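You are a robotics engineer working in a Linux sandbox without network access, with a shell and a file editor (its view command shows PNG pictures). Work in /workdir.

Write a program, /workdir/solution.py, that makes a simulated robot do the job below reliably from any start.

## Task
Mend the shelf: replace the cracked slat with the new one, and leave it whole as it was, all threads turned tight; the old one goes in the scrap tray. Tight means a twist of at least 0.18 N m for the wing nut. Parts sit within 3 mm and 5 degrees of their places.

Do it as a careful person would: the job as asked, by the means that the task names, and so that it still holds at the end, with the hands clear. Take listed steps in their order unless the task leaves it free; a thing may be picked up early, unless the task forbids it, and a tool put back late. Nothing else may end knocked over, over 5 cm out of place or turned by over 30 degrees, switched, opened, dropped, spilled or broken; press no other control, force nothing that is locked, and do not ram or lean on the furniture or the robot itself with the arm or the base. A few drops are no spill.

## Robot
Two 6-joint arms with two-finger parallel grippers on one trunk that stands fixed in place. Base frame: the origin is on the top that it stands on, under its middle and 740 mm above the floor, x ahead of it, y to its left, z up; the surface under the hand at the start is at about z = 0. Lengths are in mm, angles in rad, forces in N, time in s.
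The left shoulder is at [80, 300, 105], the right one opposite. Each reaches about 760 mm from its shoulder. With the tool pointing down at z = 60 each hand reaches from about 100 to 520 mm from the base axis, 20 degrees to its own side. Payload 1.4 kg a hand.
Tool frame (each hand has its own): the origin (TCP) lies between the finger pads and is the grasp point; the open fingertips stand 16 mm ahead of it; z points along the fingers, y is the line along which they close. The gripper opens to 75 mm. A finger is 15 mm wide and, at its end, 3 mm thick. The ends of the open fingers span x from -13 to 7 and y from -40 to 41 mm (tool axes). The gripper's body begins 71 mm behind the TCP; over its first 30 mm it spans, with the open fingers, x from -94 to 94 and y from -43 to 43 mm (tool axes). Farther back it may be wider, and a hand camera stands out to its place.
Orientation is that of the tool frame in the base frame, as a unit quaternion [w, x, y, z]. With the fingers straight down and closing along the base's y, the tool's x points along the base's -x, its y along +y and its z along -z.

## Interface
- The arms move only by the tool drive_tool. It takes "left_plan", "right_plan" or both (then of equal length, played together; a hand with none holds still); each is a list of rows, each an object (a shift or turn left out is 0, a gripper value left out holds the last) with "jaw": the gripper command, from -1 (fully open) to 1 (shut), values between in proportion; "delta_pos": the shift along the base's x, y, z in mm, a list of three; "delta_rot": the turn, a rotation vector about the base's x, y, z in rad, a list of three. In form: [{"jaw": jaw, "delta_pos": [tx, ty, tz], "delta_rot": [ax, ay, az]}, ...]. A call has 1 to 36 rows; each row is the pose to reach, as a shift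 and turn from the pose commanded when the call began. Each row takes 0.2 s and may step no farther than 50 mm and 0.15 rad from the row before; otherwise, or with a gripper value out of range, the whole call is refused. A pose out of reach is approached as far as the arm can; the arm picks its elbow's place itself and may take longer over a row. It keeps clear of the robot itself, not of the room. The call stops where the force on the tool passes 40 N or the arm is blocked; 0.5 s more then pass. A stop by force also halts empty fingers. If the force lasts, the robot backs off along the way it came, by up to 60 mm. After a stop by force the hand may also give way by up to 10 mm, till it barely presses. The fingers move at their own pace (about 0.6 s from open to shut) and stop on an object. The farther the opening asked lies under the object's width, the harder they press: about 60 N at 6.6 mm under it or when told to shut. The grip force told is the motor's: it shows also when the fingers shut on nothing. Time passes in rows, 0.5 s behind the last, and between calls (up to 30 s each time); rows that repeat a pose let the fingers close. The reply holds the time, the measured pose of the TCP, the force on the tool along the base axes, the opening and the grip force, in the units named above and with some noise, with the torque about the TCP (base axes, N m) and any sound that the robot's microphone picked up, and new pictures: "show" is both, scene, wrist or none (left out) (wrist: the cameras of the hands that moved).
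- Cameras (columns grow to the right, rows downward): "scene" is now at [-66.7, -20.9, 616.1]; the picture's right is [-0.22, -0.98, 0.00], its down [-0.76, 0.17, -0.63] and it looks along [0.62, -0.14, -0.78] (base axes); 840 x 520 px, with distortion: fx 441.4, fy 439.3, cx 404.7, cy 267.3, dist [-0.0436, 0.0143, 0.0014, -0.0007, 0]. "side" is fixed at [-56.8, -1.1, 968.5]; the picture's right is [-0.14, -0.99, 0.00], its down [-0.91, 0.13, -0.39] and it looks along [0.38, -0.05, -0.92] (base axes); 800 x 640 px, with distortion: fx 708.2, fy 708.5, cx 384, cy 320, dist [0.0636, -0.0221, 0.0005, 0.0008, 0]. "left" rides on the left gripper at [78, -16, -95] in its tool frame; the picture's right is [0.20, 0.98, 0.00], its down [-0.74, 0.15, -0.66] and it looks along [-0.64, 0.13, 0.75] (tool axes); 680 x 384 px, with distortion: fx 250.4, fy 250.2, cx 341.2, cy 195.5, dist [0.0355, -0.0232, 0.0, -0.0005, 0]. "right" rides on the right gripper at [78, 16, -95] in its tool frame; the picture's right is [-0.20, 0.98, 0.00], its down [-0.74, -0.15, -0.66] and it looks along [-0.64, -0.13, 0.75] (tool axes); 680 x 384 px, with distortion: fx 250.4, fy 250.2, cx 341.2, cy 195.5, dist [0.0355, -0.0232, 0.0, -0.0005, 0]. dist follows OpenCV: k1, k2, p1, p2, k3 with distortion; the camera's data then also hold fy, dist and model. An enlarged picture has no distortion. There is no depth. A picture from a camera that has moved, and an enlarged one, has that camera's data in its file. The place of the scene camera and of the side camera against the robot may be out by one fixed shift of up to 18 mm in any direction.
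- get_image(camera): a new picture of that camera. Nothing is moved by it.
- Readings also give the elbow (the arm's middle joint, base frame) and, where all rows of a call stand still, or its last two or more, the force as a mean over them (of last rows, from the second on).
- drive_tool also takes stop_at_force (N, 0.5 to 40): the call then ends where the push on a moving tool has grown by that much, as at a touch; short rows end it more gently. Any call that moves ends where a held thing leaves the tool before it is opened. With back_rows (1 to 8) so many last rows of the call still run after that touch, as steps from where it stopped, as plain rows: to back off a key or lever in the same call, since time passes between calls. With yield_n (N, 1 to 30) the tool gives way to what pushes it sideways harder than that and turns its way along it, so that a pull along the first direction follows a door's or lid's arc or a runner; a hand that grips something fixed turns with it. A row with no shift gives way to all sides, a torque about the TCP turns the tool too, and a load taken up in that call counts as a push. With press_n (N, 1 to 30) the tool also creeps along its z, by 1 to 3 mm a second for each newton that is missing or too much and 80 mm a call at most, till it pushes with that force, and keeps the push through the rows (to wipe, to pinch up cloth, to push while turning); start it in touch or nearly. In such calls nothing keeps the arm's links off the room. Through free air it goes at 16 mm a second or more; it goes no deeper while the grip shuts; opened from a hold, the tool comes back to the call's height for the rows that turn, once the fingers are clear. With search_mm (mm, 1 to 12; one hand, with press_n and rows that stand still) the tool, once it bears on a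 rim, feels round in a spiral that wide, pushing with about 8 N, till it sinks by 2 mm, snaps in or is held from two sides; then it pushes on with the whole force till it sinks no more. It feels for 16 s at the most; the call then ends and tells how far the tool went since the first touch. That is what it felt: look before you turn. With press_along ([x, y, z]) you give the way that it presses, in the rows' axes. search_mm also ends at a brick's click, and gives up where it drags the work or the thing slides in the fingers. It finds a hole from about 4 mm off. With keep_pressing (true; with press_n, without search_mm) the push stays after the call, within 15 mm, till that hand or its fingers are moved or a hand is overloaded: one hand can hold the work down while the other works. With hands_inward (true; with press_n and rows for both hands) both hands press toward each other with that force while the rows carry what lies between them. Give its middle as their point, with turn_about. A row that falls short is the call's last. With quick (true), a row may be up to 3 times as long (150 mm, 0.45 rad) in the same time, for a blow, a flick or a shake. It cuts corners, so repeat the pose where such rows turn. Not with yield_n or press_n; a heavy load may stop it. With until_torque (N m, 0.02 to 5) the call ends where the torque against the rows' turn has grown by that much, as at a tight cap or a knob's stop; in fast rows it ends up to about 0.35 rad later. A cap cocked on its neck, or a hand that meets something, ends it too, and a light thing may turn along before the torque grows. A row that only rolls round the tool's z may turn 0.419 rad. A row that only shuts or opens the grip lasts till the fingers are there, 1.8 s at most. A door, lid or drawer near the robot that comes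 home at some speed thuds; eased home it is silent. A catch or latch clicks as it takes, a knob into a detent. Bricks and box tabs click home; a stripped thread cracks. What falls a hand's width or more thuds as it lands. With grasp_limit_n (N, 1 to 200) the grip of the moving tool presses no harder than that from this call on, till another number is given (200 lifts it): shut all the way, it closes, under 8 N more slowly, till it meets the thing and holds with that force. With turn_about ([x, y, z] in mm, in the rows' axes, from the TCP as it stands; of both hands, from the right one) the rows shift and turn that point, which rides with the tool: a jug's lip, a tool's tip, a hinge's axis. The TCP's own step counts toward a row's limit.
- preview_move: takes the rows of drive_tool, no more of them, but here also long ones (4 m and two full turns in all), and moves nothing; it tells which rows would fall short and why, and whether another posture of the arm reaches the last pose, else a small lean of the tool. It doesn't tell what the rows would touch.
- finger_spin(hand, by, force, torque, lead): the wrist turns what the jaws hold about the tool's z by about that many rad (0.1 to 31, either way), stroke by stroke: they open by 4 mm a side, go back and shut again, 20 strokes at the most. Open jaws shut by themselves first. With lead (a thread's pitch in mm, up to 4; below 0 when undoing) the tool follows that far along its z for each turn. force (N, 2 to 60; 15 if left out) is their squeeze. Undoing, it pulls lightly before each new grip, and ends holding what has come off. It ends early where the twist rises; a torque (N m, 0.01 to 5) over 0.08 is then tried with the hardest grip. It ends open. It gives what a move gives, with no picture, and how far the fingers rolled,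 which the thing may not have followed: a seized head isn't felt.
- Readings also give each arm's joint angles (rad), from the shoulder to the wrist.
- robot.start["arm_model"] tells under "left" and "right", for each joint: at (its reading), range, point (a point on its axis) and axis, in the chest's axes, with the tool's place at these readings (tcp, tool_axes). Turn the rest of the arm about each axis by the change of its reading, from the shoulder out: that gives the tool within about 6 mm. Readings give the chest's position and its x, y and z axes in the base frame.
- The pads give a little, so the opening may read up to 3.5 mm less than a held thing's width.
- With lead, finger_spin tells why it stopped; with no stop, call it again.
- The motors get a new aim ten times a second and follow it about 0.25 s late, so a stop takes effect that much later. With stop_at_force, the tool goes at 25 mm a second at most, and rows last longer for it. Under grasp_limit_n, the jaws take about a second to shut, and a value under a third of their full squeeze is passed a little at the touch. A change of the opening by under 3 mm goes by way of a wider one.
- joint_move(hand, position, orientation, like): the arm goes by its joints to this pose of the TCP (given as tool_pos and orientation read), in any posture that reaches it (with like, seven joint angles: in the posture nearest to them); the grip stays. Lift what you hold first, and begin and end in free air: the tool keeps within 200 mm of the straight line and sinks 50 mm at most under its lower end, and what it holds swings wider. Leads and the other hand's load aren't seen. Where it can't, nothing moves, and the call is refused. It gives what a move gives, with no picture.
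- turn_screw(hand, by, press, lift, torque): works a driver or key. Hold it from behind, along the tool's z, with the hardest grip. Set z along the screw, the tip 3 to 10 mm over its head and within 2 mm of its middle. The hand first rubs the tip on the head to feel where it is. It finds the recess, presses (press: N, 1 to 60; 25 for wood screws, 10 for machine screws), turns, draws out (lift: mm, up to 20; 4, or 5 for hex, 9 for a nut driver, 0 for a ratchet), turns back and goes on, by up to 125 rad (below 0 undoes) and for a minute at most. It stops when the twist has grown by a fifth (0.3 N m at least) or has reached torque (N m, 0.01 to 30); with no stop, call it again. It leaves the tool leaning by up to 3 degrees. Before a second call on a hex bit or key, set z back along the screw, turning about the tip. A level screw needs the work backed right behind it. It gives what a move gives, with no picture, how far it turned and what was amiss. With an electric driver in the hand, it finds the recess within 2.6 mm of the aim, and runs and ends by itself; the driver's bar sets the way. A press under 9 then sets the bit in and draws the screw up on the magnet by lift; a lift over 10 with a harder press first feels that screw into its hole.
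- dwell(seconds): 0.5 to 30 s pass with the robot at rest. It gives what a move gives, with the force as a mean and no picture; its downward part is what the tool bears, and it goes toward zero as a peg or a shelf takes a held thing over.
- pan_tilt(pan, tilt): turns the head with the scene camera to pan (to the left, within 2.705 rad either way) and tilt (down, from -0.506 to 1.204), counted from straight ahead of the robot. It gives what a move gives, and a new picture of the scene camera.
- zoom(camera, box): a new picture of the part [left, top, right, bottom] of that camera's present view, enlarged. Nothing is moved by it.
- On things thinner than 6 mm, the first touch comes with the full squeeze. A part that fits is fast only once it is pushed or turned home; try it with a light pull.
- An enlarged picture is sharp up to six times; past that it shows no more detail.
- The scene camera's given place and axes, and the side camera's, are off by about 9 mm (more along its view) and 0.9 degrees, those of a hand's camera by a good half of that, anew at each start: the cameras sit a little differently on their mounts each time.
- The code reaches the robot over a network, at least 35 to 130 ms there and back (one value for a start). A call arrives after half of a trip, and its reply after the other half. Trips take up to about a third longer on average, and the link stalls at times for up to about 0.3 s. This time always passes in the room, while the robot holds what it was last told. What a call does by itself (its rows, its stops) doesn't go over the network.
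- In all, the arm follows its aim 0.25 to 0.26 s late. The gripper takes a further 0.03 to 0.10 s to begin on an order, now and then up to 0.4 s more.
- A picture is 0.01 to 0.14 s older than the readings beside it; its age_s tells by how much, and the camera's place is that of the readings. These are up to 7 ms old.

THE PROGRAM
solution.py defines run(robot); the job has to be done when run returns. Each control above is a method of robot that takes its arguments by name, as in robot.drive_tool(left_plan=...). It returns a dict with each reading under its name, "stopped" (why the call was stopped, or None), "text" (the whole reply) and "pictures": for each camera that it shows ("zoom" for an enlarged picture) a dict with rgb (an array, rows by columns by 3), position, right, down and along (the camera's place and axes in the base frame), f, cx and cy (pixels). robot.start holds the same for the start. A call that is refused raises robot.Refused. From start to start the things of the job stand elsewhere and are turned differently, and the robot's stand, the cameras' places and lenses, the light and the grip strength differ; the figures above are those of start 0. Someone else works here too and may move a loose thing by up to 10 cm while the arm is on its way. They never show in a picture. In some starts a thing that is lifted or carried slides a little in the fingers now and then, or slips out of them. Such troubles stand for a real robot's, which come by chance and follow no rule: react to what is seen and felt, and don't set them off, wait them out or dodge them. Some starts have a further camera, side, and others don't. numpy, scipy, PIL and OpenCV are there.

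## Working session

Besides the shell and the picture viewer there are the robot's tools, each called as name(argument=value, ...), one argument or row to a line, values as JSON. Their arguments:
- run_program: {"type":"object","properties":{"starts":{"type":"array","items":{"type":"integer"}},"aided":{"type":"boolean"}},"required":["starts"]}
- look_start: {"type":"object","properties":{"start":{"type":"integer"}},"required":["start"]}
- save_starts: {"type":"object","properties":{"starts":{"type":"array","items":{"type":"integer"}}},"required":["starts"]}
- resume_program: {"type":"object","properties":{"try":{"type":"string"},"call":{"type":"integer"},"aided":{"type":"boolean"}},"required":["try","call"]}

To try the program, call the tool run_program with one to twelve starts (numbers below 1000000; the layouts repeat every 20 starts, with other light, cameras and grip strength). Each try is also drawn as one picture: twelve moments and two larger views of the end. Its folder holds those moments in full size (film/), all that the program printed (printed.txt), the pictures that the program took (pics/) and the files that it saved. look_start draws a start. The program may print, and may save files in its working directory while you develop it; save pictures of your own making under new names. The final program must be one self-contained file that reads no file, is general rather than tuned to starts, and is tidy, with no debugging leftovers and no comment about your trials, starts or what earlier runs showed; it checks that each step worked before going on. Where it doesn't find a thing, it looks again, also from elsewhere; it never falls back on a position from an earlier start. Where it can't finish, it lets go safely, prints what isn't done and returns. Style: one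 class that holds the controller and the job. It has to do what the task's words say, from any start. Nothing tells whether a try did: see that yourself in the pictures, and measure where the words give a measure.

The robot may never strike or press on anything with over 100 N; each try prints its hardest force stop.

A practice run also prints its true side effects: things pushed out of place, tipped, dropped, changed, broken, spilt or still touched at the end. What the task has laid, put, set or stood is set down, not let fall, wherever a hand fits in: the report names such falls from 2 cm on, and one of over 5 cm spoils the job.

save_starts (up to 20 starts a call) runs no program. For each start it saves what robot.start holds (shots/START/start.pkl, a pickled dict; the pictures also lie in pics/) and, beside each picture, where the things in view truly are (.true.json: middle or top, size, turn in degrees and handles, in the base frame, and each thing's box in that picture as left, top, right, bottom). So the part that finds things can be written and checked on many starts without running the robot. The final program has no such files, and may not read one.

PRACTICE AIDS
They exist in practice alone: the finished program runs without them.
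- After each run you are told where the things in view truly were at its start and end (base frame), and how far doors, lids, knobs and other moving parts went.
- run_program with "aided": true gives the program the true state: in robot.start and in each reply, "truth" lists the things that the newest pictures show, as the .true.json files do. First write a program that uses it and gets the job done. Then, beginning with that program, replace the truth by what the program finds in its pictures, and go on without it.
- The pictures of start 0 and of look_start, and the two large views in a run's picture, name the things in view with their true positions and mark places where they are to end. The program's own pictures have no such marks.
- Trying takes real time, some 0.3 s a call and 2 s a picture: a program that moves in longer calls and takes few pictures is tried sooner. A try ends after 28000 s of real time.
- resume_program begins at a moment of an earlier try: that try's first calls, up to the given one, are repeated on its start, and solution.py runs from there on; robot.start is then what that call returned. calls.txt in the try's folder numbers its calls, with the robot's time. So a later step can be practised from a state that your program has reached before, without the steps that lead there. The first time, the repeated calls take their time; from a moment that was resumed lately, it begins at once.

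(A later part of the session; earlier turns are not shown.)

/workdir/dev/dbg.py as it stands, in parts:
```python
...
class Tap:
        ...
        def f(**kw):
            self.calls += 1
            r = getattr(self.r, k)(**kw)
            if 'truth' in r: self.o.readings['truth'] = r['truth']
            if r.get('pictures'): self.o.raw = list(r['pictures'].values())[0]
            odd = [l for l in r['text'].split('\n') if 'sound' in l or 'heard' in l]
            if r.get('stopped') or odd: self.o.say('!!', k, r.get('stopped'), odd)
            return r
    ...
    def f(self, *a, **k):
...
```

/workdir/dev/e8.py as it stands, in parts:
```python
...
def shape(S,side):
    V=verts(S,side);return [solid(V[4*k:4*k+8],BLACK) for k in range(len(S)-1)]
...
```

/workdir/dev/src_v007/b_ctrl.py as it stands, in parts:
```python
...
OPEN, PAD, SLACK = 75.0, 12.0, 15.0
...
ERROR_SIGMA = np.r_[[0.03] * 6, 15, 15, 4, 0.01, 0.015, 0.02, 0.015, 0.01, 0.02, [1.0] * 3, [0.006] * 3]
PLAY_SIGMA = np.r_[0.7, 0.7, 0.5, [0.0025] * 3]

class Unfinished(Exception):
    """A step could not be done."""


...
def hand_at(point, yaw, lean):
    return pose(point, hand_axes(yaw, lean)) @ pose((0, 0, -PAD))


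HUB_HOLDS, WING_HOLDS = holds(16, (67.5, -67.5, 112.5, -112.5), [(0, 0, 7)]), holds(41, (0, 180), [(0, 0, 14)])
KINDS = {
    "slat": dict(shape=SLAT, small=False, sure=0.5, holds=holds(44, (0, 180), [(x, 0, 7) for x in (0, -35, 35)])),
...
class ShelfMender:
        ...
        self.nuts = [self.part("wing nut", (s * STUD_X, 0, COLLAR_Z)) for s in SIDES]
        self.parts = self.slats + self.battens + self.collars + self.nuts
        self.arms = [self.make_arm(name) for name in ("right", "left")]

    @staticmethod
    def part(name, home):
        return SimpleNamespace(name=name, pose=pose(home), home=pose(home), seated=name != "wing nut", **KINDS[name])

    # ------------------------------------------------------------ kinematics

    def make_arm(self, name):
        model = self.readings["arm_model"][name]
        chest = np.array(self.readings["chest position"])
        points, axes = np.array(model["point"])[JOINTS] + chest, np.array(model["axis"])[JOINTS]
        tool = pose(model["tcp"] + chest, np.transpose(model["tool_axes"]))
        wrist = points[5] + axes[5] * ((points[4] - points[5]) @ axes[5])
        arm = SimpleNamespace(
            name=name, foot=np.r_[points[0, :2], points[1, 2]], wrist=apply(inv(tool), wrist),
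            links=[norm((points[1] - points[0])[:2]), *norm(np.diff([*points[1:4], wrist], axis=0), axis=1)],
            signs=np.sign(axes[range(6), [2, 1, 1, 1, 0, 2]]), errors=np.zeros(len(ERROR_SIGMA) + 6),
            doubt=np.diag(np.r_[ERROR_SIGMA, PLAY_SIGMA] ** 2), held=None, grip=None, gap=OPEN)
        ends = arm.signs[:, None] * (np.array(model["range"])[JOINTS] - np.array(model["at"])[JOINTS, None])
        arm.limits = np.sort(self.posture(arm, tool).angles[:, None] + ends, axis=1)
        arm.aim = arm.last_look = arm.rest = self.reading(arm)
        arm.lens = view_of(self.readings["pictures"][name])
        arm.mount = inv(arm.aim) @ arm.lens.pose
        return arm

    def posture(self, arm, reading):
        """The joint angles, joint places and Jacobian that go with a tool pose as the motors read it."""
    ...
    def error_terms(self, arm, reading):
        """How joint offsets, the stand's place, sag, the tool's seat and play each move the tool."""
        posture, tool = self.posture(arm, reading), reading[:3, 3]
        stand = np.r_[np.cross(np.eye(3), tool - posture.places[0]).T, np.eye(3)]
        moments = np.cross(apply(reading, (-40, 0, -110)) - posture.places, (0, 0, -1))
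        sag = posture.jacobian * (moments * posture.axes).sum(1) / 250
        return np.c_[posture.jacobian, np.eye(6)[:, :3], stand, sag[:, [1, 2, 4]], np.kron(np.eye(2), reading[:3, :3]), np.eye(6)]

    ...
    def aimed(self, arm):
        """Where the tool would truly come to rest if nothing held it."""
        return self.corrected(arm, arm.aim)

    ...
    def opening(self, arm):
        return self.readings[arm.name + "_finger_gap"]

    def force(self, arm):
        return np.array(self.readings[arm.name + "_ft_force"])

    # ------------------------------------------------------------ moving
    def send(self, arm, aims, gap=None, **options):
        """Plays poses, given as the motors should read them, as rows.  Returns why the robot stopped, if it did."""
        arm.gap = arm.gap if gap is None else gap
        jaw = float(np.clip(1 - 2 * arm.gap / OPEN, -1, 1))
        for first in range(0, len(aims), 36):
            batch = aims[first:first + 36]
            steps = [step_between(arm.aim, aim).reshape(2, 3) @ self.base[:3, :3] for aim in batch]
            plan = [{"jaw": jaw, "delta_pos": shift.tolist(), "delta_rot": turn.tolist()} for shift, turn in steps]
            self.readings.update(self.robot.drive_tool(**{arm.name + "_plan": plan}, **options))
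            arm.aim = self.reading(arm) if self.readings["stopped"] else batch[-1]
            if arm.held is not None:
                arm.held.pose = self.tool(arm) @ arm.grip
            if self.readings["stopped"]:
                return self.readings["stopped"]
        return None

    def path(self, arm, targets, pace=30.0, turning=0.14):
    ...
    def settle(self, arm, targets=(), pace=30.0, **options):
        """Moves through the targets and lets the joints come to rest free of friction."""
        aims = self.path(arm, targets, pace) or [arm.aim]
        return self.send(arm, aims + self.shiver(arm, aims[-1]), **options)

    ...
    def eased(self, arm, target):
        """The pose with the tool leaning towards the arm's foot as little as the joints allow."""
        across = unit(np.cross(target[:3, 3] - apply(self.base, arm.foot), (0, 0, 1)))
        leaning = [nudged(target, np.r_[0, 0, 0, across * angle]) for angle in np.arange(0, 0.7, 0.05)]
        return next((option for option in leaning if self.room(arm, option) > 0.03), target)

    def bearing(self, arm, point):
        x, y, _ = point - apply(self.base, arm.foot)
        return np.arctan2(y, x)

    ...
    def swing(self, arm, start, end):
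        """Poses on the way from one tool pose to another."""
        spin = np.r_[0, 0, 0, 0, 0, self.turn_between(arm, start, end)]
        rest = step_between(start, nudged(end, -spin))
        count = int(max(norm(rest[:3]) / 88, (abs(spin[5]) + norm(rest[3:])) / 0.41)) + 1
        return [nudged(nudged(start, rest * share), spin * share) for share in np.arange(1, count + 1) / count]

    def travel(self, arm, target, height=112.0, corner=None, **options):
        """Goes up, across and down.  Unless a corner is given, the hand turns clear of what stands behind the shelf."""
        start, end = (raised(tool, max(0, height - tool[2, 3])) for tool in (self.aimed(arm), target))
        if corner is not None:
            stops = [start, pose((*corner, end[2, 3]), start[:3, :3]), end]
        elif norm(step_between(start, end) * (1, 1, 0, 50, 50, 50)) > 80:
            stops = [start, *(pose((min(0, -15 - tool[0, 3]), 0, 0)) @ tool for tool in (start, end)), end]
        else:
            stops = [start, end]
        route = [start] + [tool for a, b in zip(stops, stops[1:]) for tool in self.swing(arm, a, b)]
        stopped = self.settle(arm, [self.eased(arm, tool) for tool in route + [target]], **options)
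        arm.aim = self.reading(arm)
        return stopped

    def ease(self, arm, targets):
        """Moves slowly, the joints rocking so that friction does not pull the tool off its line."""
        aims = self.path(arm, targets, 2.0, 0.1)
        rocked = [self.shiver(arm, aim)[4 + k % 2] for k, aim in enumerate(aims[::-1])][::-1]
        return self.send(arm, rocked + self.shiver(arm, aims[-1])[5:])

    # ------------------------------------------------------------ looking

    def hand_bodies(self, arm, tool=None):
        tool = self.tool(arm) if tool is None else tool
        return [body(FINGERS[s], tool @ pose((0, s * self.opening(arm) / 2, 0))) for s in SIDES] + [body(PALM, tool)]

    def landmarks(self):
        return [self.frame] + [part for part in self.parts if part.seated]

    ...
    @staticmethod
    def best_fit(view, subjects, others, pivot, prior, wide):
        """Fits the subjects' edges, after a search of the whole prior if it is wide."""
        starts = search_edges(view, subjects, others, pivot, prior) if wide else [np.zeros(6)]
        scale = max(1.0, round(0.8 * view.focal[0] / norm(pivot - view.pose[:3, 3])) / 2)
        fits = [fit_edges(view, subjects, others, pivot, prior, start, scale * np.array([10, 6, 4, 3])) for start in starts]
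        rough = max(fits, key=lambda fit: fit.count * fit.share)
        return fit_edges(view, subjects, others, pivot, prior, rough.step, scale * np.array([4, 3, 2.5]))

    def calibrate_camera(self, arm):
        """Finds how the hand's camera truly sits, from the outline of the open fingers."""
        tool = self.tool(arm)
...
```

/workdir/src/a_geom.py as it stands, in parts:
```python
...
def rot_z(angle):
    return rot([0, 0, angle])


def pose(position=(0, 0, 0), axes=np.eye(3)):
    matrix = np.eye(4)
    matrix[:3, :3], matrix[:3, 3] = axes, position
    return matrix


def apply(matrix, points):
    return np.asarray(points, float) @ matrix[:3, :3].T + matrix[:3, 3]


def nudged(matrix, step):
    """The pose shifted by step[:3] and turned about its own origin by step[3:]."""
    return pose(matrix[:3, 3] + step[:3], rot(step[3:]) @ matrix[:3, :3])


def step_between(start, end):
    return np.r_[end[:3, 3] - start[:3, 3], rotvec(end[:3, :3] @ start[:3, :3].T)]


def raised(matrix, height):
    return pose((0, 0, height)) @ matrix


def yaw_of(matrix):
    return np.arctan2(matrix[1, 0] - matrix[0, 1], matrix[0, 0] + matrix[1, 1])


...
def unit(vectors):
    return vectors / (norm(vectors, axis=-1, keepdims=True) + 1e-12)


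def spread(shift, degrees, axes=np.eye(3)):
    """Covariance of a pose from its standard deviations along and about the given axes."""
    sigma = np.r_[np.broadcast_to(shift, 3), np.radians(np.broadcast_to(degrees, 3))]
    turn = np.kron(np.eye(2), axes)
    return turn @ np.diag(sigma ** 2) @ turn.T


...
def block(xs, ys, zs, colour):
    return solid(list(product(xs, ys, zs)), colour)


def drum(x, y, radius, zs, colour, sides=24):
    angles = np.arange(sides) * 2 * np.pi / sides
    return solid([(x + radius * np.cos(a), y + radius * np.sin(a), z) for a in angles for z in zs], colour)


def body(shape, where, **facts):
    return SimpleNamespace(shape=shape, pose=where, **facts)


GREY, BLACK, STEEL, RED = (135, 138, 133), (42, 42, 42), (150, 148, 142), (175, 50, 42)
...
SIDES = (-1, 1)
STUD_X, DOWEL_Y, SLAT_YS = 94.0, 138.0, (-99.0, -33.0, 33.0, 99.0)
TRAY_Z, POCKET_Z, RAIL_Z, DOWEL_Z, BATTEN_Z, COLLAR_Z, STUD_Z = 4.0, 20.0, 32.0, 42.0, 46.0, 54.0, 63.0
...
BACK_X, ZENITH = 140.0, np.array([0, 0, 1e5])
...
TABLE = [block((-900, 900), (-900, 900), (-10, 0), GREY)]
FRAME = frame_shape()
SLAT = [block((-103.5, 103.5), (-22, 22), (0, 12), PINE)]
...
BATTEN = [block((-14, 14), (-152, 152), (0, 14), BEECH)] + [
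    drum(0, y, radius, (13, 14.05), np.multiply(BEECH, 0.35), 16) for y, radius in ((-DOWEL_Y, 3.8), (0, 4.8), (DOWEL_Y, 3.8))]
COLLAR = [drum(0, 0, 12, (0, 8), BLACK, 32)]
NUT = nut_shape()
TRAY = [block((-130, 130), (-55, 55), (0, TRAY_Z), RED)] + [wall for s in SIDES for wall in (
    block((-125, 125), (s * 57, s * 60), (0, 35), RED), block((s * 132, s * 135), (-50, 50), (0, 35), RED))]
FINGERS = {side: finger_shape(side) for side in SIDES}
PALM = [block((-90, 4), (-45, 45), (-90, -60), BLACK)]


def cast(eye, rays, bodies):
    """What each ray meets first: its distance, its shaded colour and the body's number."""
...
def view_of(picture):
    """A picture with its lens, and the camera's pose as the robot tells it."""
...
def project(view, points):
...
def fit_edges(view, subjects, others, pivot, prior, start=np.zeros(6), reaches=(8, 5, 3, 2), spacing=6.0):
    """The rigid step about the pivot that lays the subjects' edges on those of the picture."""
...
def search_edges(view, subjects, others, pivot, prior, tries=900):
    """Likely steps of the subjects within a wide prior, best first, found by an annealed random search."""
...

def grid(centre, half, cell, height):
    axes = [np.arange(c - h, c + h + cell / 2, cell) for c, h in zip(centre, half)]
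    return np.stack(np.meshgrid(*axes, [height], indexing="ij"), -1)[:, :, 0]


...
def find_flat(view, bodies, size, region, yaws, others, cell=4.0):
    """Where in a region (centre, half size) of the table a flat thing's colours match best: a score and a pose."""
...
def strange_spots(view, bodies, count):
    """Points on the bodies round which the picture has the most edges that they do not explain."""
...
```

```bash
cd /workdir && python3 - <<'EOF'
p='src/b_ctrl.py'; s=open(p).read()

s=s.replace('''class Unfinished(Exception):
    """A step could not be done."""
''','''class Setback(Exception):
    """A step did not work."""
''')
i=s.index('KINDS = {'); j=s.index('    # ------------------------------------------------------------ kinematics')
s=s[:i]+'''HALF_TURNS, ANY_TURNS = np.radians([0, 180]), np.radians(np.arange(0, 360, 45))

# A part counts as seen when a share of its edges shows: "likely" where it is expected, "sure" elsewhere.
KINDS = {
    "slat": dict(shape=SLAT, small=False, likely=0.38, sure=0.56, turns=HALF_TURNS,
                 holds=holds(44, (0, 180), [(x, 0, 7) for x in (0, -35, 35)])),
    "batten": dict(shape=BATTEN, small=False, likely=0.38, sure=0.58, turns=HALF_TURNS,
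                   holds=holds(28, (90, -90), [(0, y, 8) for y in (0, -35, 35)])),
    "collar": dict(shape=COLLAR, small=True, likely=0.42, sure=0.58, turns=ANY_TURNS,
                   holds=holds(23.5, range(0, 360, 45), [(0, 0, 5.3)])),
    "wing nut": dict(shape=NUT, small=True, likely=0.72, sure=0.76, turns=ANY_TURNS, holds=HUB_HOLDS),
    "scrap tray": dict(shape=TRAY, small=False, likely=0.38, sure=0.5)}


def new_part(name, home):
    """A part in its place; its size is half its length, half its width and its height."""
    size = np.max([piece.high for piece in KINDS[name]["shape"]], axis=0)
    return SimpleNamespace(name=name, pose=pose(home), home=pose(home), size=size, seated=False, trail=[], **KINDS[name])


def berth(on, offset, rim=0.0, slack=15.0):
    """Where a part is to lie: its pose on another thing, the height of what it must clear, and how exactly."""
    return SimpleNamespace(on=on, offset=offset, rim=rim, slack=slack, snug=slack < 5)


class ShelfMender:
    def __init__(self, robot):
        self.robot, self.readings = robot, dict(robot.start)
        self.base, self.head = pose(), pose()
        self.frame, self.table = body(FRAME, pose()), body(TABLE, pose())
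        self.slats = [new_part("slat", (0, y, POCKET_Z)) for y in SLAT_YS]
        self.battens = [new_part("batten", (s * STUD_X, 0, RAIL_Z)) for s in SIDES]
        self.collars = [new_part("collar", (s * STUD_X, 0, BATTEN_Z)) for s in SIDES]
        self.nuts = [new_part("wing nut", (s * STUD_X, 0, COLLAR_Z)) for s in SIDES]
        self.parts = self.slats + self.battens + self.collars + self.nuts
        for part in self.slats + self.battens + self.collars:
            part.seated = True
        self.arms = [self.make_arm(name) for name in ("right", "left")]
        self.working = self.arms[0]
        self.old_slat = self.new_slat = self.tray = None

'''+s[j:]
s=s.replace("held=None, grip=None, gap=OPEN)","held=None, grip=None, gap=OPEN, ready=False)")
s=s.replace('''    def force(self, arm):
        return np.array(self.readings[arm.name + "_ft_force"])
''','''    def torque(self, arm):
        """The torque against a clockwise turn about the vertical."""
        return self.readings[arm.name + "_wrist_torque"][2]
''')
s=s.replace('''            arm.aim = self.reading(arm) if self.readings["stopped"] else batch[-1]
            if arm.held is not None:
                arm.held.pose = self.tool(arm) @ arm.grip
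            if self.readings["stopped"]:
                return self.readings["stopped"]
        return None
''','''            stopped = self.readings["stopped"]
            arm.aim = self.reading(arm) if stopped else batch[-1]
            if arm.held is not None:
                self.follow_held(arm, stopped or "")
            if stopped:
                return stopped
        return None

    def follow_held(self, arm, stopped):
        """Keeps the held part's pose up with the hand, and checks that it is still there."""
        part = arm.held
        part.trail, part.pose = [part.pose], self.tool(arm) @ arm.grip
        if "left the tool" in stopped or self.opening(arm) < arm.width - 3:
            arm.held = None
            raise Setback(f"the {part.name} slipped out of the fingers")
''')
i=s.index('    def travel('); j=s.index('    def ease(')
s=s[:i]+'''    def route(self, arm, target, height, corner):
        """Poses that lead up, across and down.  Unless a corner is given, the hand turns clear of the shelf's back."""
        start, end = (raised(tool, max(0, height - tool[2, 3])) for tool in (self.aimed(arm), target))
        if corner is not None:
            stops = [start, pose((*corner, end[2, 3]), start[:3, :3]), end]
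        elif norm(step_between(start, end) * (1, 1, 0, 50, 50, 50)) > 80:
            stops = [start, *(pose((min(0, -15 - tool[0, 3]), 0, 0)) @ tool for tool in (start, end)), end]
        else:
            stops = [start, end]
        between = [tool for a, b in zip(stops, stops[1:]) for tool in self.swing(arm, a, b)]
        return [self.eased(arm, tool) for tool in [start, *between, target]]

    def travel(self, arm, target, height=112.0, corner=None, **options):
        """Goes over everything on the table to a pose; if something stops the arm, it tries once more, higher."""
        for level in (height, height + 40):
            stopped = self.settle(arm, self.route(arm, target, level, corner), **options)
            arm.aim = self.reading(arm)
            if not stopped:
                return
        raise Setback(f"the {arm.name} arm is blocked")

'''+s[j:]
i=s.index('    # ------------------------------------------------------------ looking')
s=s[:i].rstrip('\n')+'\n'
open(p,'w').write(s)
EOF
rm src/c_handle.py src/d_nut.py
cat > src/c_look.py <<'EOF'

    # ------------------------------------------------------------ looking

    @staticmethod
    def finger_bodies(tool, gap):
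        return [body(FINGERS[s], tool @ pose((0, s * gap / 2, 0))) for s in SIDES]

    def hand_bodies(self, arm):
        return self.finger_bodies(self.tool(arm), self.opening(arm)) + [body(PALM, self.tool(arm))]

    def arm_bodies(self, arm):
        joints = self.posture(arm, self.reading(arm)).places[:5]
        return [body(LINK, pose(point)) for a, b in zip(joints, joints[1:]) for point in np.linspace(a, b, 6)]

    def landmarks(self):
        return [self.frame] + [part for part in self.parts if part.seated]

    def scenery(self, subjects):
        return [thing for thing in [self.frame, self.table] + self.parts if all(thing is not subject for subject in subjects)]

    def bystanders(self, subjects):
        """Everything but the subjects: what may hide them or show behind them."""
        return self.scenery(subjects) + [piece for arm in self.arms for piece in self.hand_bodies(arm)]

    def clearance(self, points, part):
        """How high points are over whatever, other than the part, lies under them."""
        return cast(ZENITH, unit(points - ZENITH), self.scenery([part]))[0] - norm(points - ZENITH, axis=1)

    def hand_picture(self, arm, point=None, enlarged=1.0):
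        """A new view of a hand's camera, truly placed, enlarged round a point."""
        lens = arm.lens
        lens.pose = self.tool(arm) @ arm.mount
        if enlarged == 1.0:
            view = view_of(self.robot.get_image(camera=arm.name)["pictures"][arm.name])
        else:
            half = lens.size / enlarged / 2
            middle = np.clip(project(lens, point), half, lens.size - half)
            box = [int(edge) for edge in np.r_[middle - half, middle + half].round()]
            view = view_of(self.robot.zoom(camera=arm.name, box=box)["pictures"]["zoom"])
        view.pose = lens.pose
        return view

    def overviews(self):
        """New views of the table from the head, turned this way and that, and from the side camera if there is one."""
        for pan in (0.0, -0.45, 0.45):
            yield view_of(self.robot.pan_tilt(pan=pan, tilt=0.95)["pictures"]["scene"])
        if "side" in self.robot.start["pictures"]:
            yield view_of(self.robot.get_image(camera="side")["pictures"]["side"])

    def calibrate_camera(self, arm):
        """Finds how the hand's camera truly sits, from the outline of the open fingers."""
        tool = self.tool(arm)
        view = self.hand_picture(arm, apply(tool, (0, 0, -15)), 1.6)
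        fingers = [body(finger.shape[:3], finger.pose) for finger in self.finger_bodies(tool, self.opening(arm))]
        fit = best_fit(view, fingers, [], tool[:3, 3], spread(8, (0.6, 0.3, 0.6), tool[:3, :3]), True)
        if fit.share > 0.55:
            arm.mount = inv(nudged(tool, fit.step)) @ view.pose
        return fit.share > 0.55

    def look(self, arm, point=None, enlarged=1.0):
        """Takes a picture with the hand's camera and learns from the shelf in it where the hand truly is."""
        reading = self.reading(arm)
        travel = step_between(arm.last_look, reading)
        memory = 0.8 * np.exp(-norm(travel[:3]) / 100 - norm(travel[3:]))
        fading = np.r_[np.ones(len(ERROR_SIGMA)), np.full(6, memory)]
        arm.errors, arm.last_look = arm.errors * fading, reading
        arm.doubt = arm.doubt * np.outer(fading, fading) + np.diag(np.r_[0 * ERROR_SIGMA, PLAY_SIGMA] ** 2) * (1 - memory ** 2)
        view, terms = self.hand_picture(arm, point, enlarged), self.error_terms(arm, reading)
        prior, marks = terms @ arm.doubt @ terms.T, self.landmarks()
        arguments = view, marks, self.bystanders(marks), self.tool(arm)[:3, 3]
        fit = best_fit(*arguments, prior + spread(0.5, 0.1), np.trace(prior[:3, :3]) > 9)
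        if fit.share < 0.5:
            fit = max(fit, best_fit(*arguments, prior + spread(3, 0.7), True), key=lambda f: f.count)
        view.placed = fit.share > 0.42 and fit.count > 60
        if view.placed:
            information = inv(inv(fit.information + 1e-3 * inv(prior)) + spread(0.1, 0.05))
            arm.doubt = inv(inv(arm.doubt) + terms.T @ information @ terms)
            arm.errors = arm.errors - arm.doubt @ terms.T @ information @ fit.step
            view.pose = self.tool(arm) @ arm.mount
        view.doubt = terms @ arm.doubt @ terms.T
        if arm.held is not None:
            arm.held.pose = self.tool(arm) @ arm.grip
        return view

    def locate(self, arm, part, prior):
        """Tells whether the hand's camera shows a part within the prior or, clearly better, near it; notes its pose."""
        point = apply(part.pose, (0, 0, 8))
        view = self.look(arm, point, 2.0 if part.small else 1.0)
        prior, wider = prior + view.doubt * (part is not arm.held), 25 * prior + view.doubt
        if part.small:
            view = self.hand_picture(arm, point, 3.5)
        arguments = view, [part], self.bystanders([part]), part.pose[:3, 3]
        fit = best_fit(*arguments, prior, False)
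        if fit.share < 0.8:
            other = best_fit(*arguments, wider, True)
            if other.share > max(part.sure, fit.share + 0.15):
                fit = other
        found = fit.share > part.likely and fit.count > 20
        if found:
            part.pose = nudged(part.pose, fit.step)
        return found

    # ------------------------------------------------------------ searching

    def fallen(self, part, where):
        """The pose in which a part first touches something when it drops straight down, or rises out of it."""
        half = part.size[:2] - 3 if not part.small else (6, 6)
        sole = grid((0, 0), half, 12 if part.small else 5.5, 0)[[0, -1]].reshape(-1, 3)
        sole = np.vstack([sole, grid((0, 0), half, 12 if part.small else 5.5, 0)[:, [0, -1]].reshape(-1, 3)])
        return raised(where, -self.clearance(apply(where, sole), part).min())

    def on_table(self, view, part, region):
        """A score and a pose for the likeliest place of a flat part on the table."""
        others = self.bystanders([part, self.table]) + [link for arm in self.arms for link in self.arm_bodies(arm)]
        return find_flat(view, [body(part.shape, pose())], part.size, region, np.radians(np.arange(0, 180, 6)), others)

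    def choose_pose(self, view, part, guesses, prior):
        """Tells whether a part surely shows, lying on something, near one of the guessed poses; notes its pose."""
        others, found = self.bystanders([part]), []
        for guess in guesses:
            fit = best_fit(view, [body(part.shape, guess)], others, guess[:3, 3], prior, True)
            where = nudged(guess, fit.step)
            if fit.share > part.sure and fit.count > 20 and abs(self.fallen(part, where)[2, 3] - where[2, 3]) < 8:
                found.append((fit.share, where))
        if found:
            part.pose = max(found, key=lambda option: option[0])[1]
        return bool(found)

    def spot(self, arm, part, place):
        """Tells whether a part shows anywhere near a place in the hand's view; notes its pose."""
        view = self.look(arm)
        if not part.small:
            score, flat = self.on_table(view, part, (place[:2, 3], (240, 240)))
            return ((score > 0.5 and self.choose_pose(view, part, [flat], spread((7, 7, 0.3), (0.2, 0.2, 3)) + view.doubt))
                    or self.choose_pose(view, part, [self.fallen(part, place)], spread((12, 12, 5), (5, 5, 7))))
        points = [self.fallen(part, place)[:3, 3], *strange_spots(view, self.bystanders([part]), 5)]
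        yaws = np.radians(np.arange(0, 180, 30)) if part.shape is NUT else [yaw_of(part.pose)]
        for point in points:
            close = self.hand_picture(arm, point, 3.5)
            guesses = [self.fallen(part, pose(point, rot_z(yaw))) for yaw in yaws]
            if self.choose_pose(close, part, guesses, spread((7, 7, 3), (5, 5, 12))):
                return True
        return False

    def likely_places(self, part):
        """Where to look for a part: where it last was, where the overviews show its like, then all over the table."""
        if any(part is known for known in self.parts):
            yield from [part.pose] + part.trail
        if not part.small:
            self.withdraw()
            for view in self.overviews():
                view.pose = self.head @ view.pose
                score, guess = self.on_table(view, part, ((-30, 0), (320, 560)))
                if score > 0.3:
                    yield guess
        yield from (pose((x, y, 0)) for y, x in product((0, -170, -340, 170, 340), (30, -140)))

    def search(self, part):
        """Finds a part by hovering over one likely place after another."""
        tried = []
        for place in self.likely_places(part):
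            point = np.clip(place[:3, 3], (-240, -420, 0), (110, 420, 0))
            if any(norm(point - other) < 30 for other in tried):
                continue
            tried.append(point)
            arm = min(self.arms, key=lambda a: norm(point - apply(self.base, a.foot)) - 60 * (a is self.working))
            self.engage(arm)
            for yaw in self.bearing(arm, point) + np.radians([0, 60, -60]):
                ahead, height = (15, 112) if part.small else (45, 185)
                self.travel(arm, hand_at(point + rot_z(yaw) @ (-ahead, 0, height), yaw, 0), gap=OPEN)
                if self.spot(arm, part, place):
                    return
        raise Setback(f"the {part.name} is not to be found")
EOF
python3 - <<'EOF'
p='/workdir/src/a_geom.py'; s=open(p).read()
s=s.replace('''def grid(centre''','''def best_fit(view, subjects, others, pivot, prior, wide):
    """Fits the subjects' edges, after a search of the whole prior if it is wide."""
    starts = search_edges(view, subjects, others, pivot, prior) if wide else [np.zeros(6)]
    scale = max(1.0, round(0.8 * view.focal[0] / norm(pivot - view.pose[:3, 3])) / 2)
    fits = [fit_edges(view, subjects, others, pivot, prior, start, scale * np.array([10, 6, 4, 3])) for start in starts]
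    rough = max(fits, key=lambda fit: fit.count * fit.share)
    return fit_edges(view, subjects, others, pivot, prior, rough.step, scale * np.array([4, 3, 2.5]))


def grid(centre''')
s=s.replace('''PALM = [block((-90, 4), (-45, 45), (-90, -60), BLACK)]
''','''PALM = [block((-90, 4), (-45, 45), (-90, -60), BLACK)]
LINK = [drum(0, 0, 36, (-30, 30), BLACK, 8)]
''')
open(p,'w').write(s)
EOF
grep -n "pan_tilt" -m2 runs/007_start4/calls.txt; cat runs/007_start4/pics/004_scene.json; ls runs/007_start4/pics | sed -n 9,18p
```

```text
3:3 12.4 s pan_tilt
4:4 14.2 s pan_tilt
{"position": [-80.3, 43.5, 610.4], "right": [0.4785, -0.8781, 0.0001], "down": [-0.714, -0.3892, -0.582], "along": [0.5111, 0.2784, -0.8132], "f": 392.2, "cx": 404.7, "cy": 267.3, "fy": 390.3, "dist": [-0.0436, 0.0143, 0.0014, -0.0007, 0], "model": "radial", "age_s": 0.029}004_scene.json
004_scene.png
005_scene.json
005_scene.png
006_scene.json
006_scene.png
007_side.json
007_side.png
009_zoom.json
009_zoom.png
```

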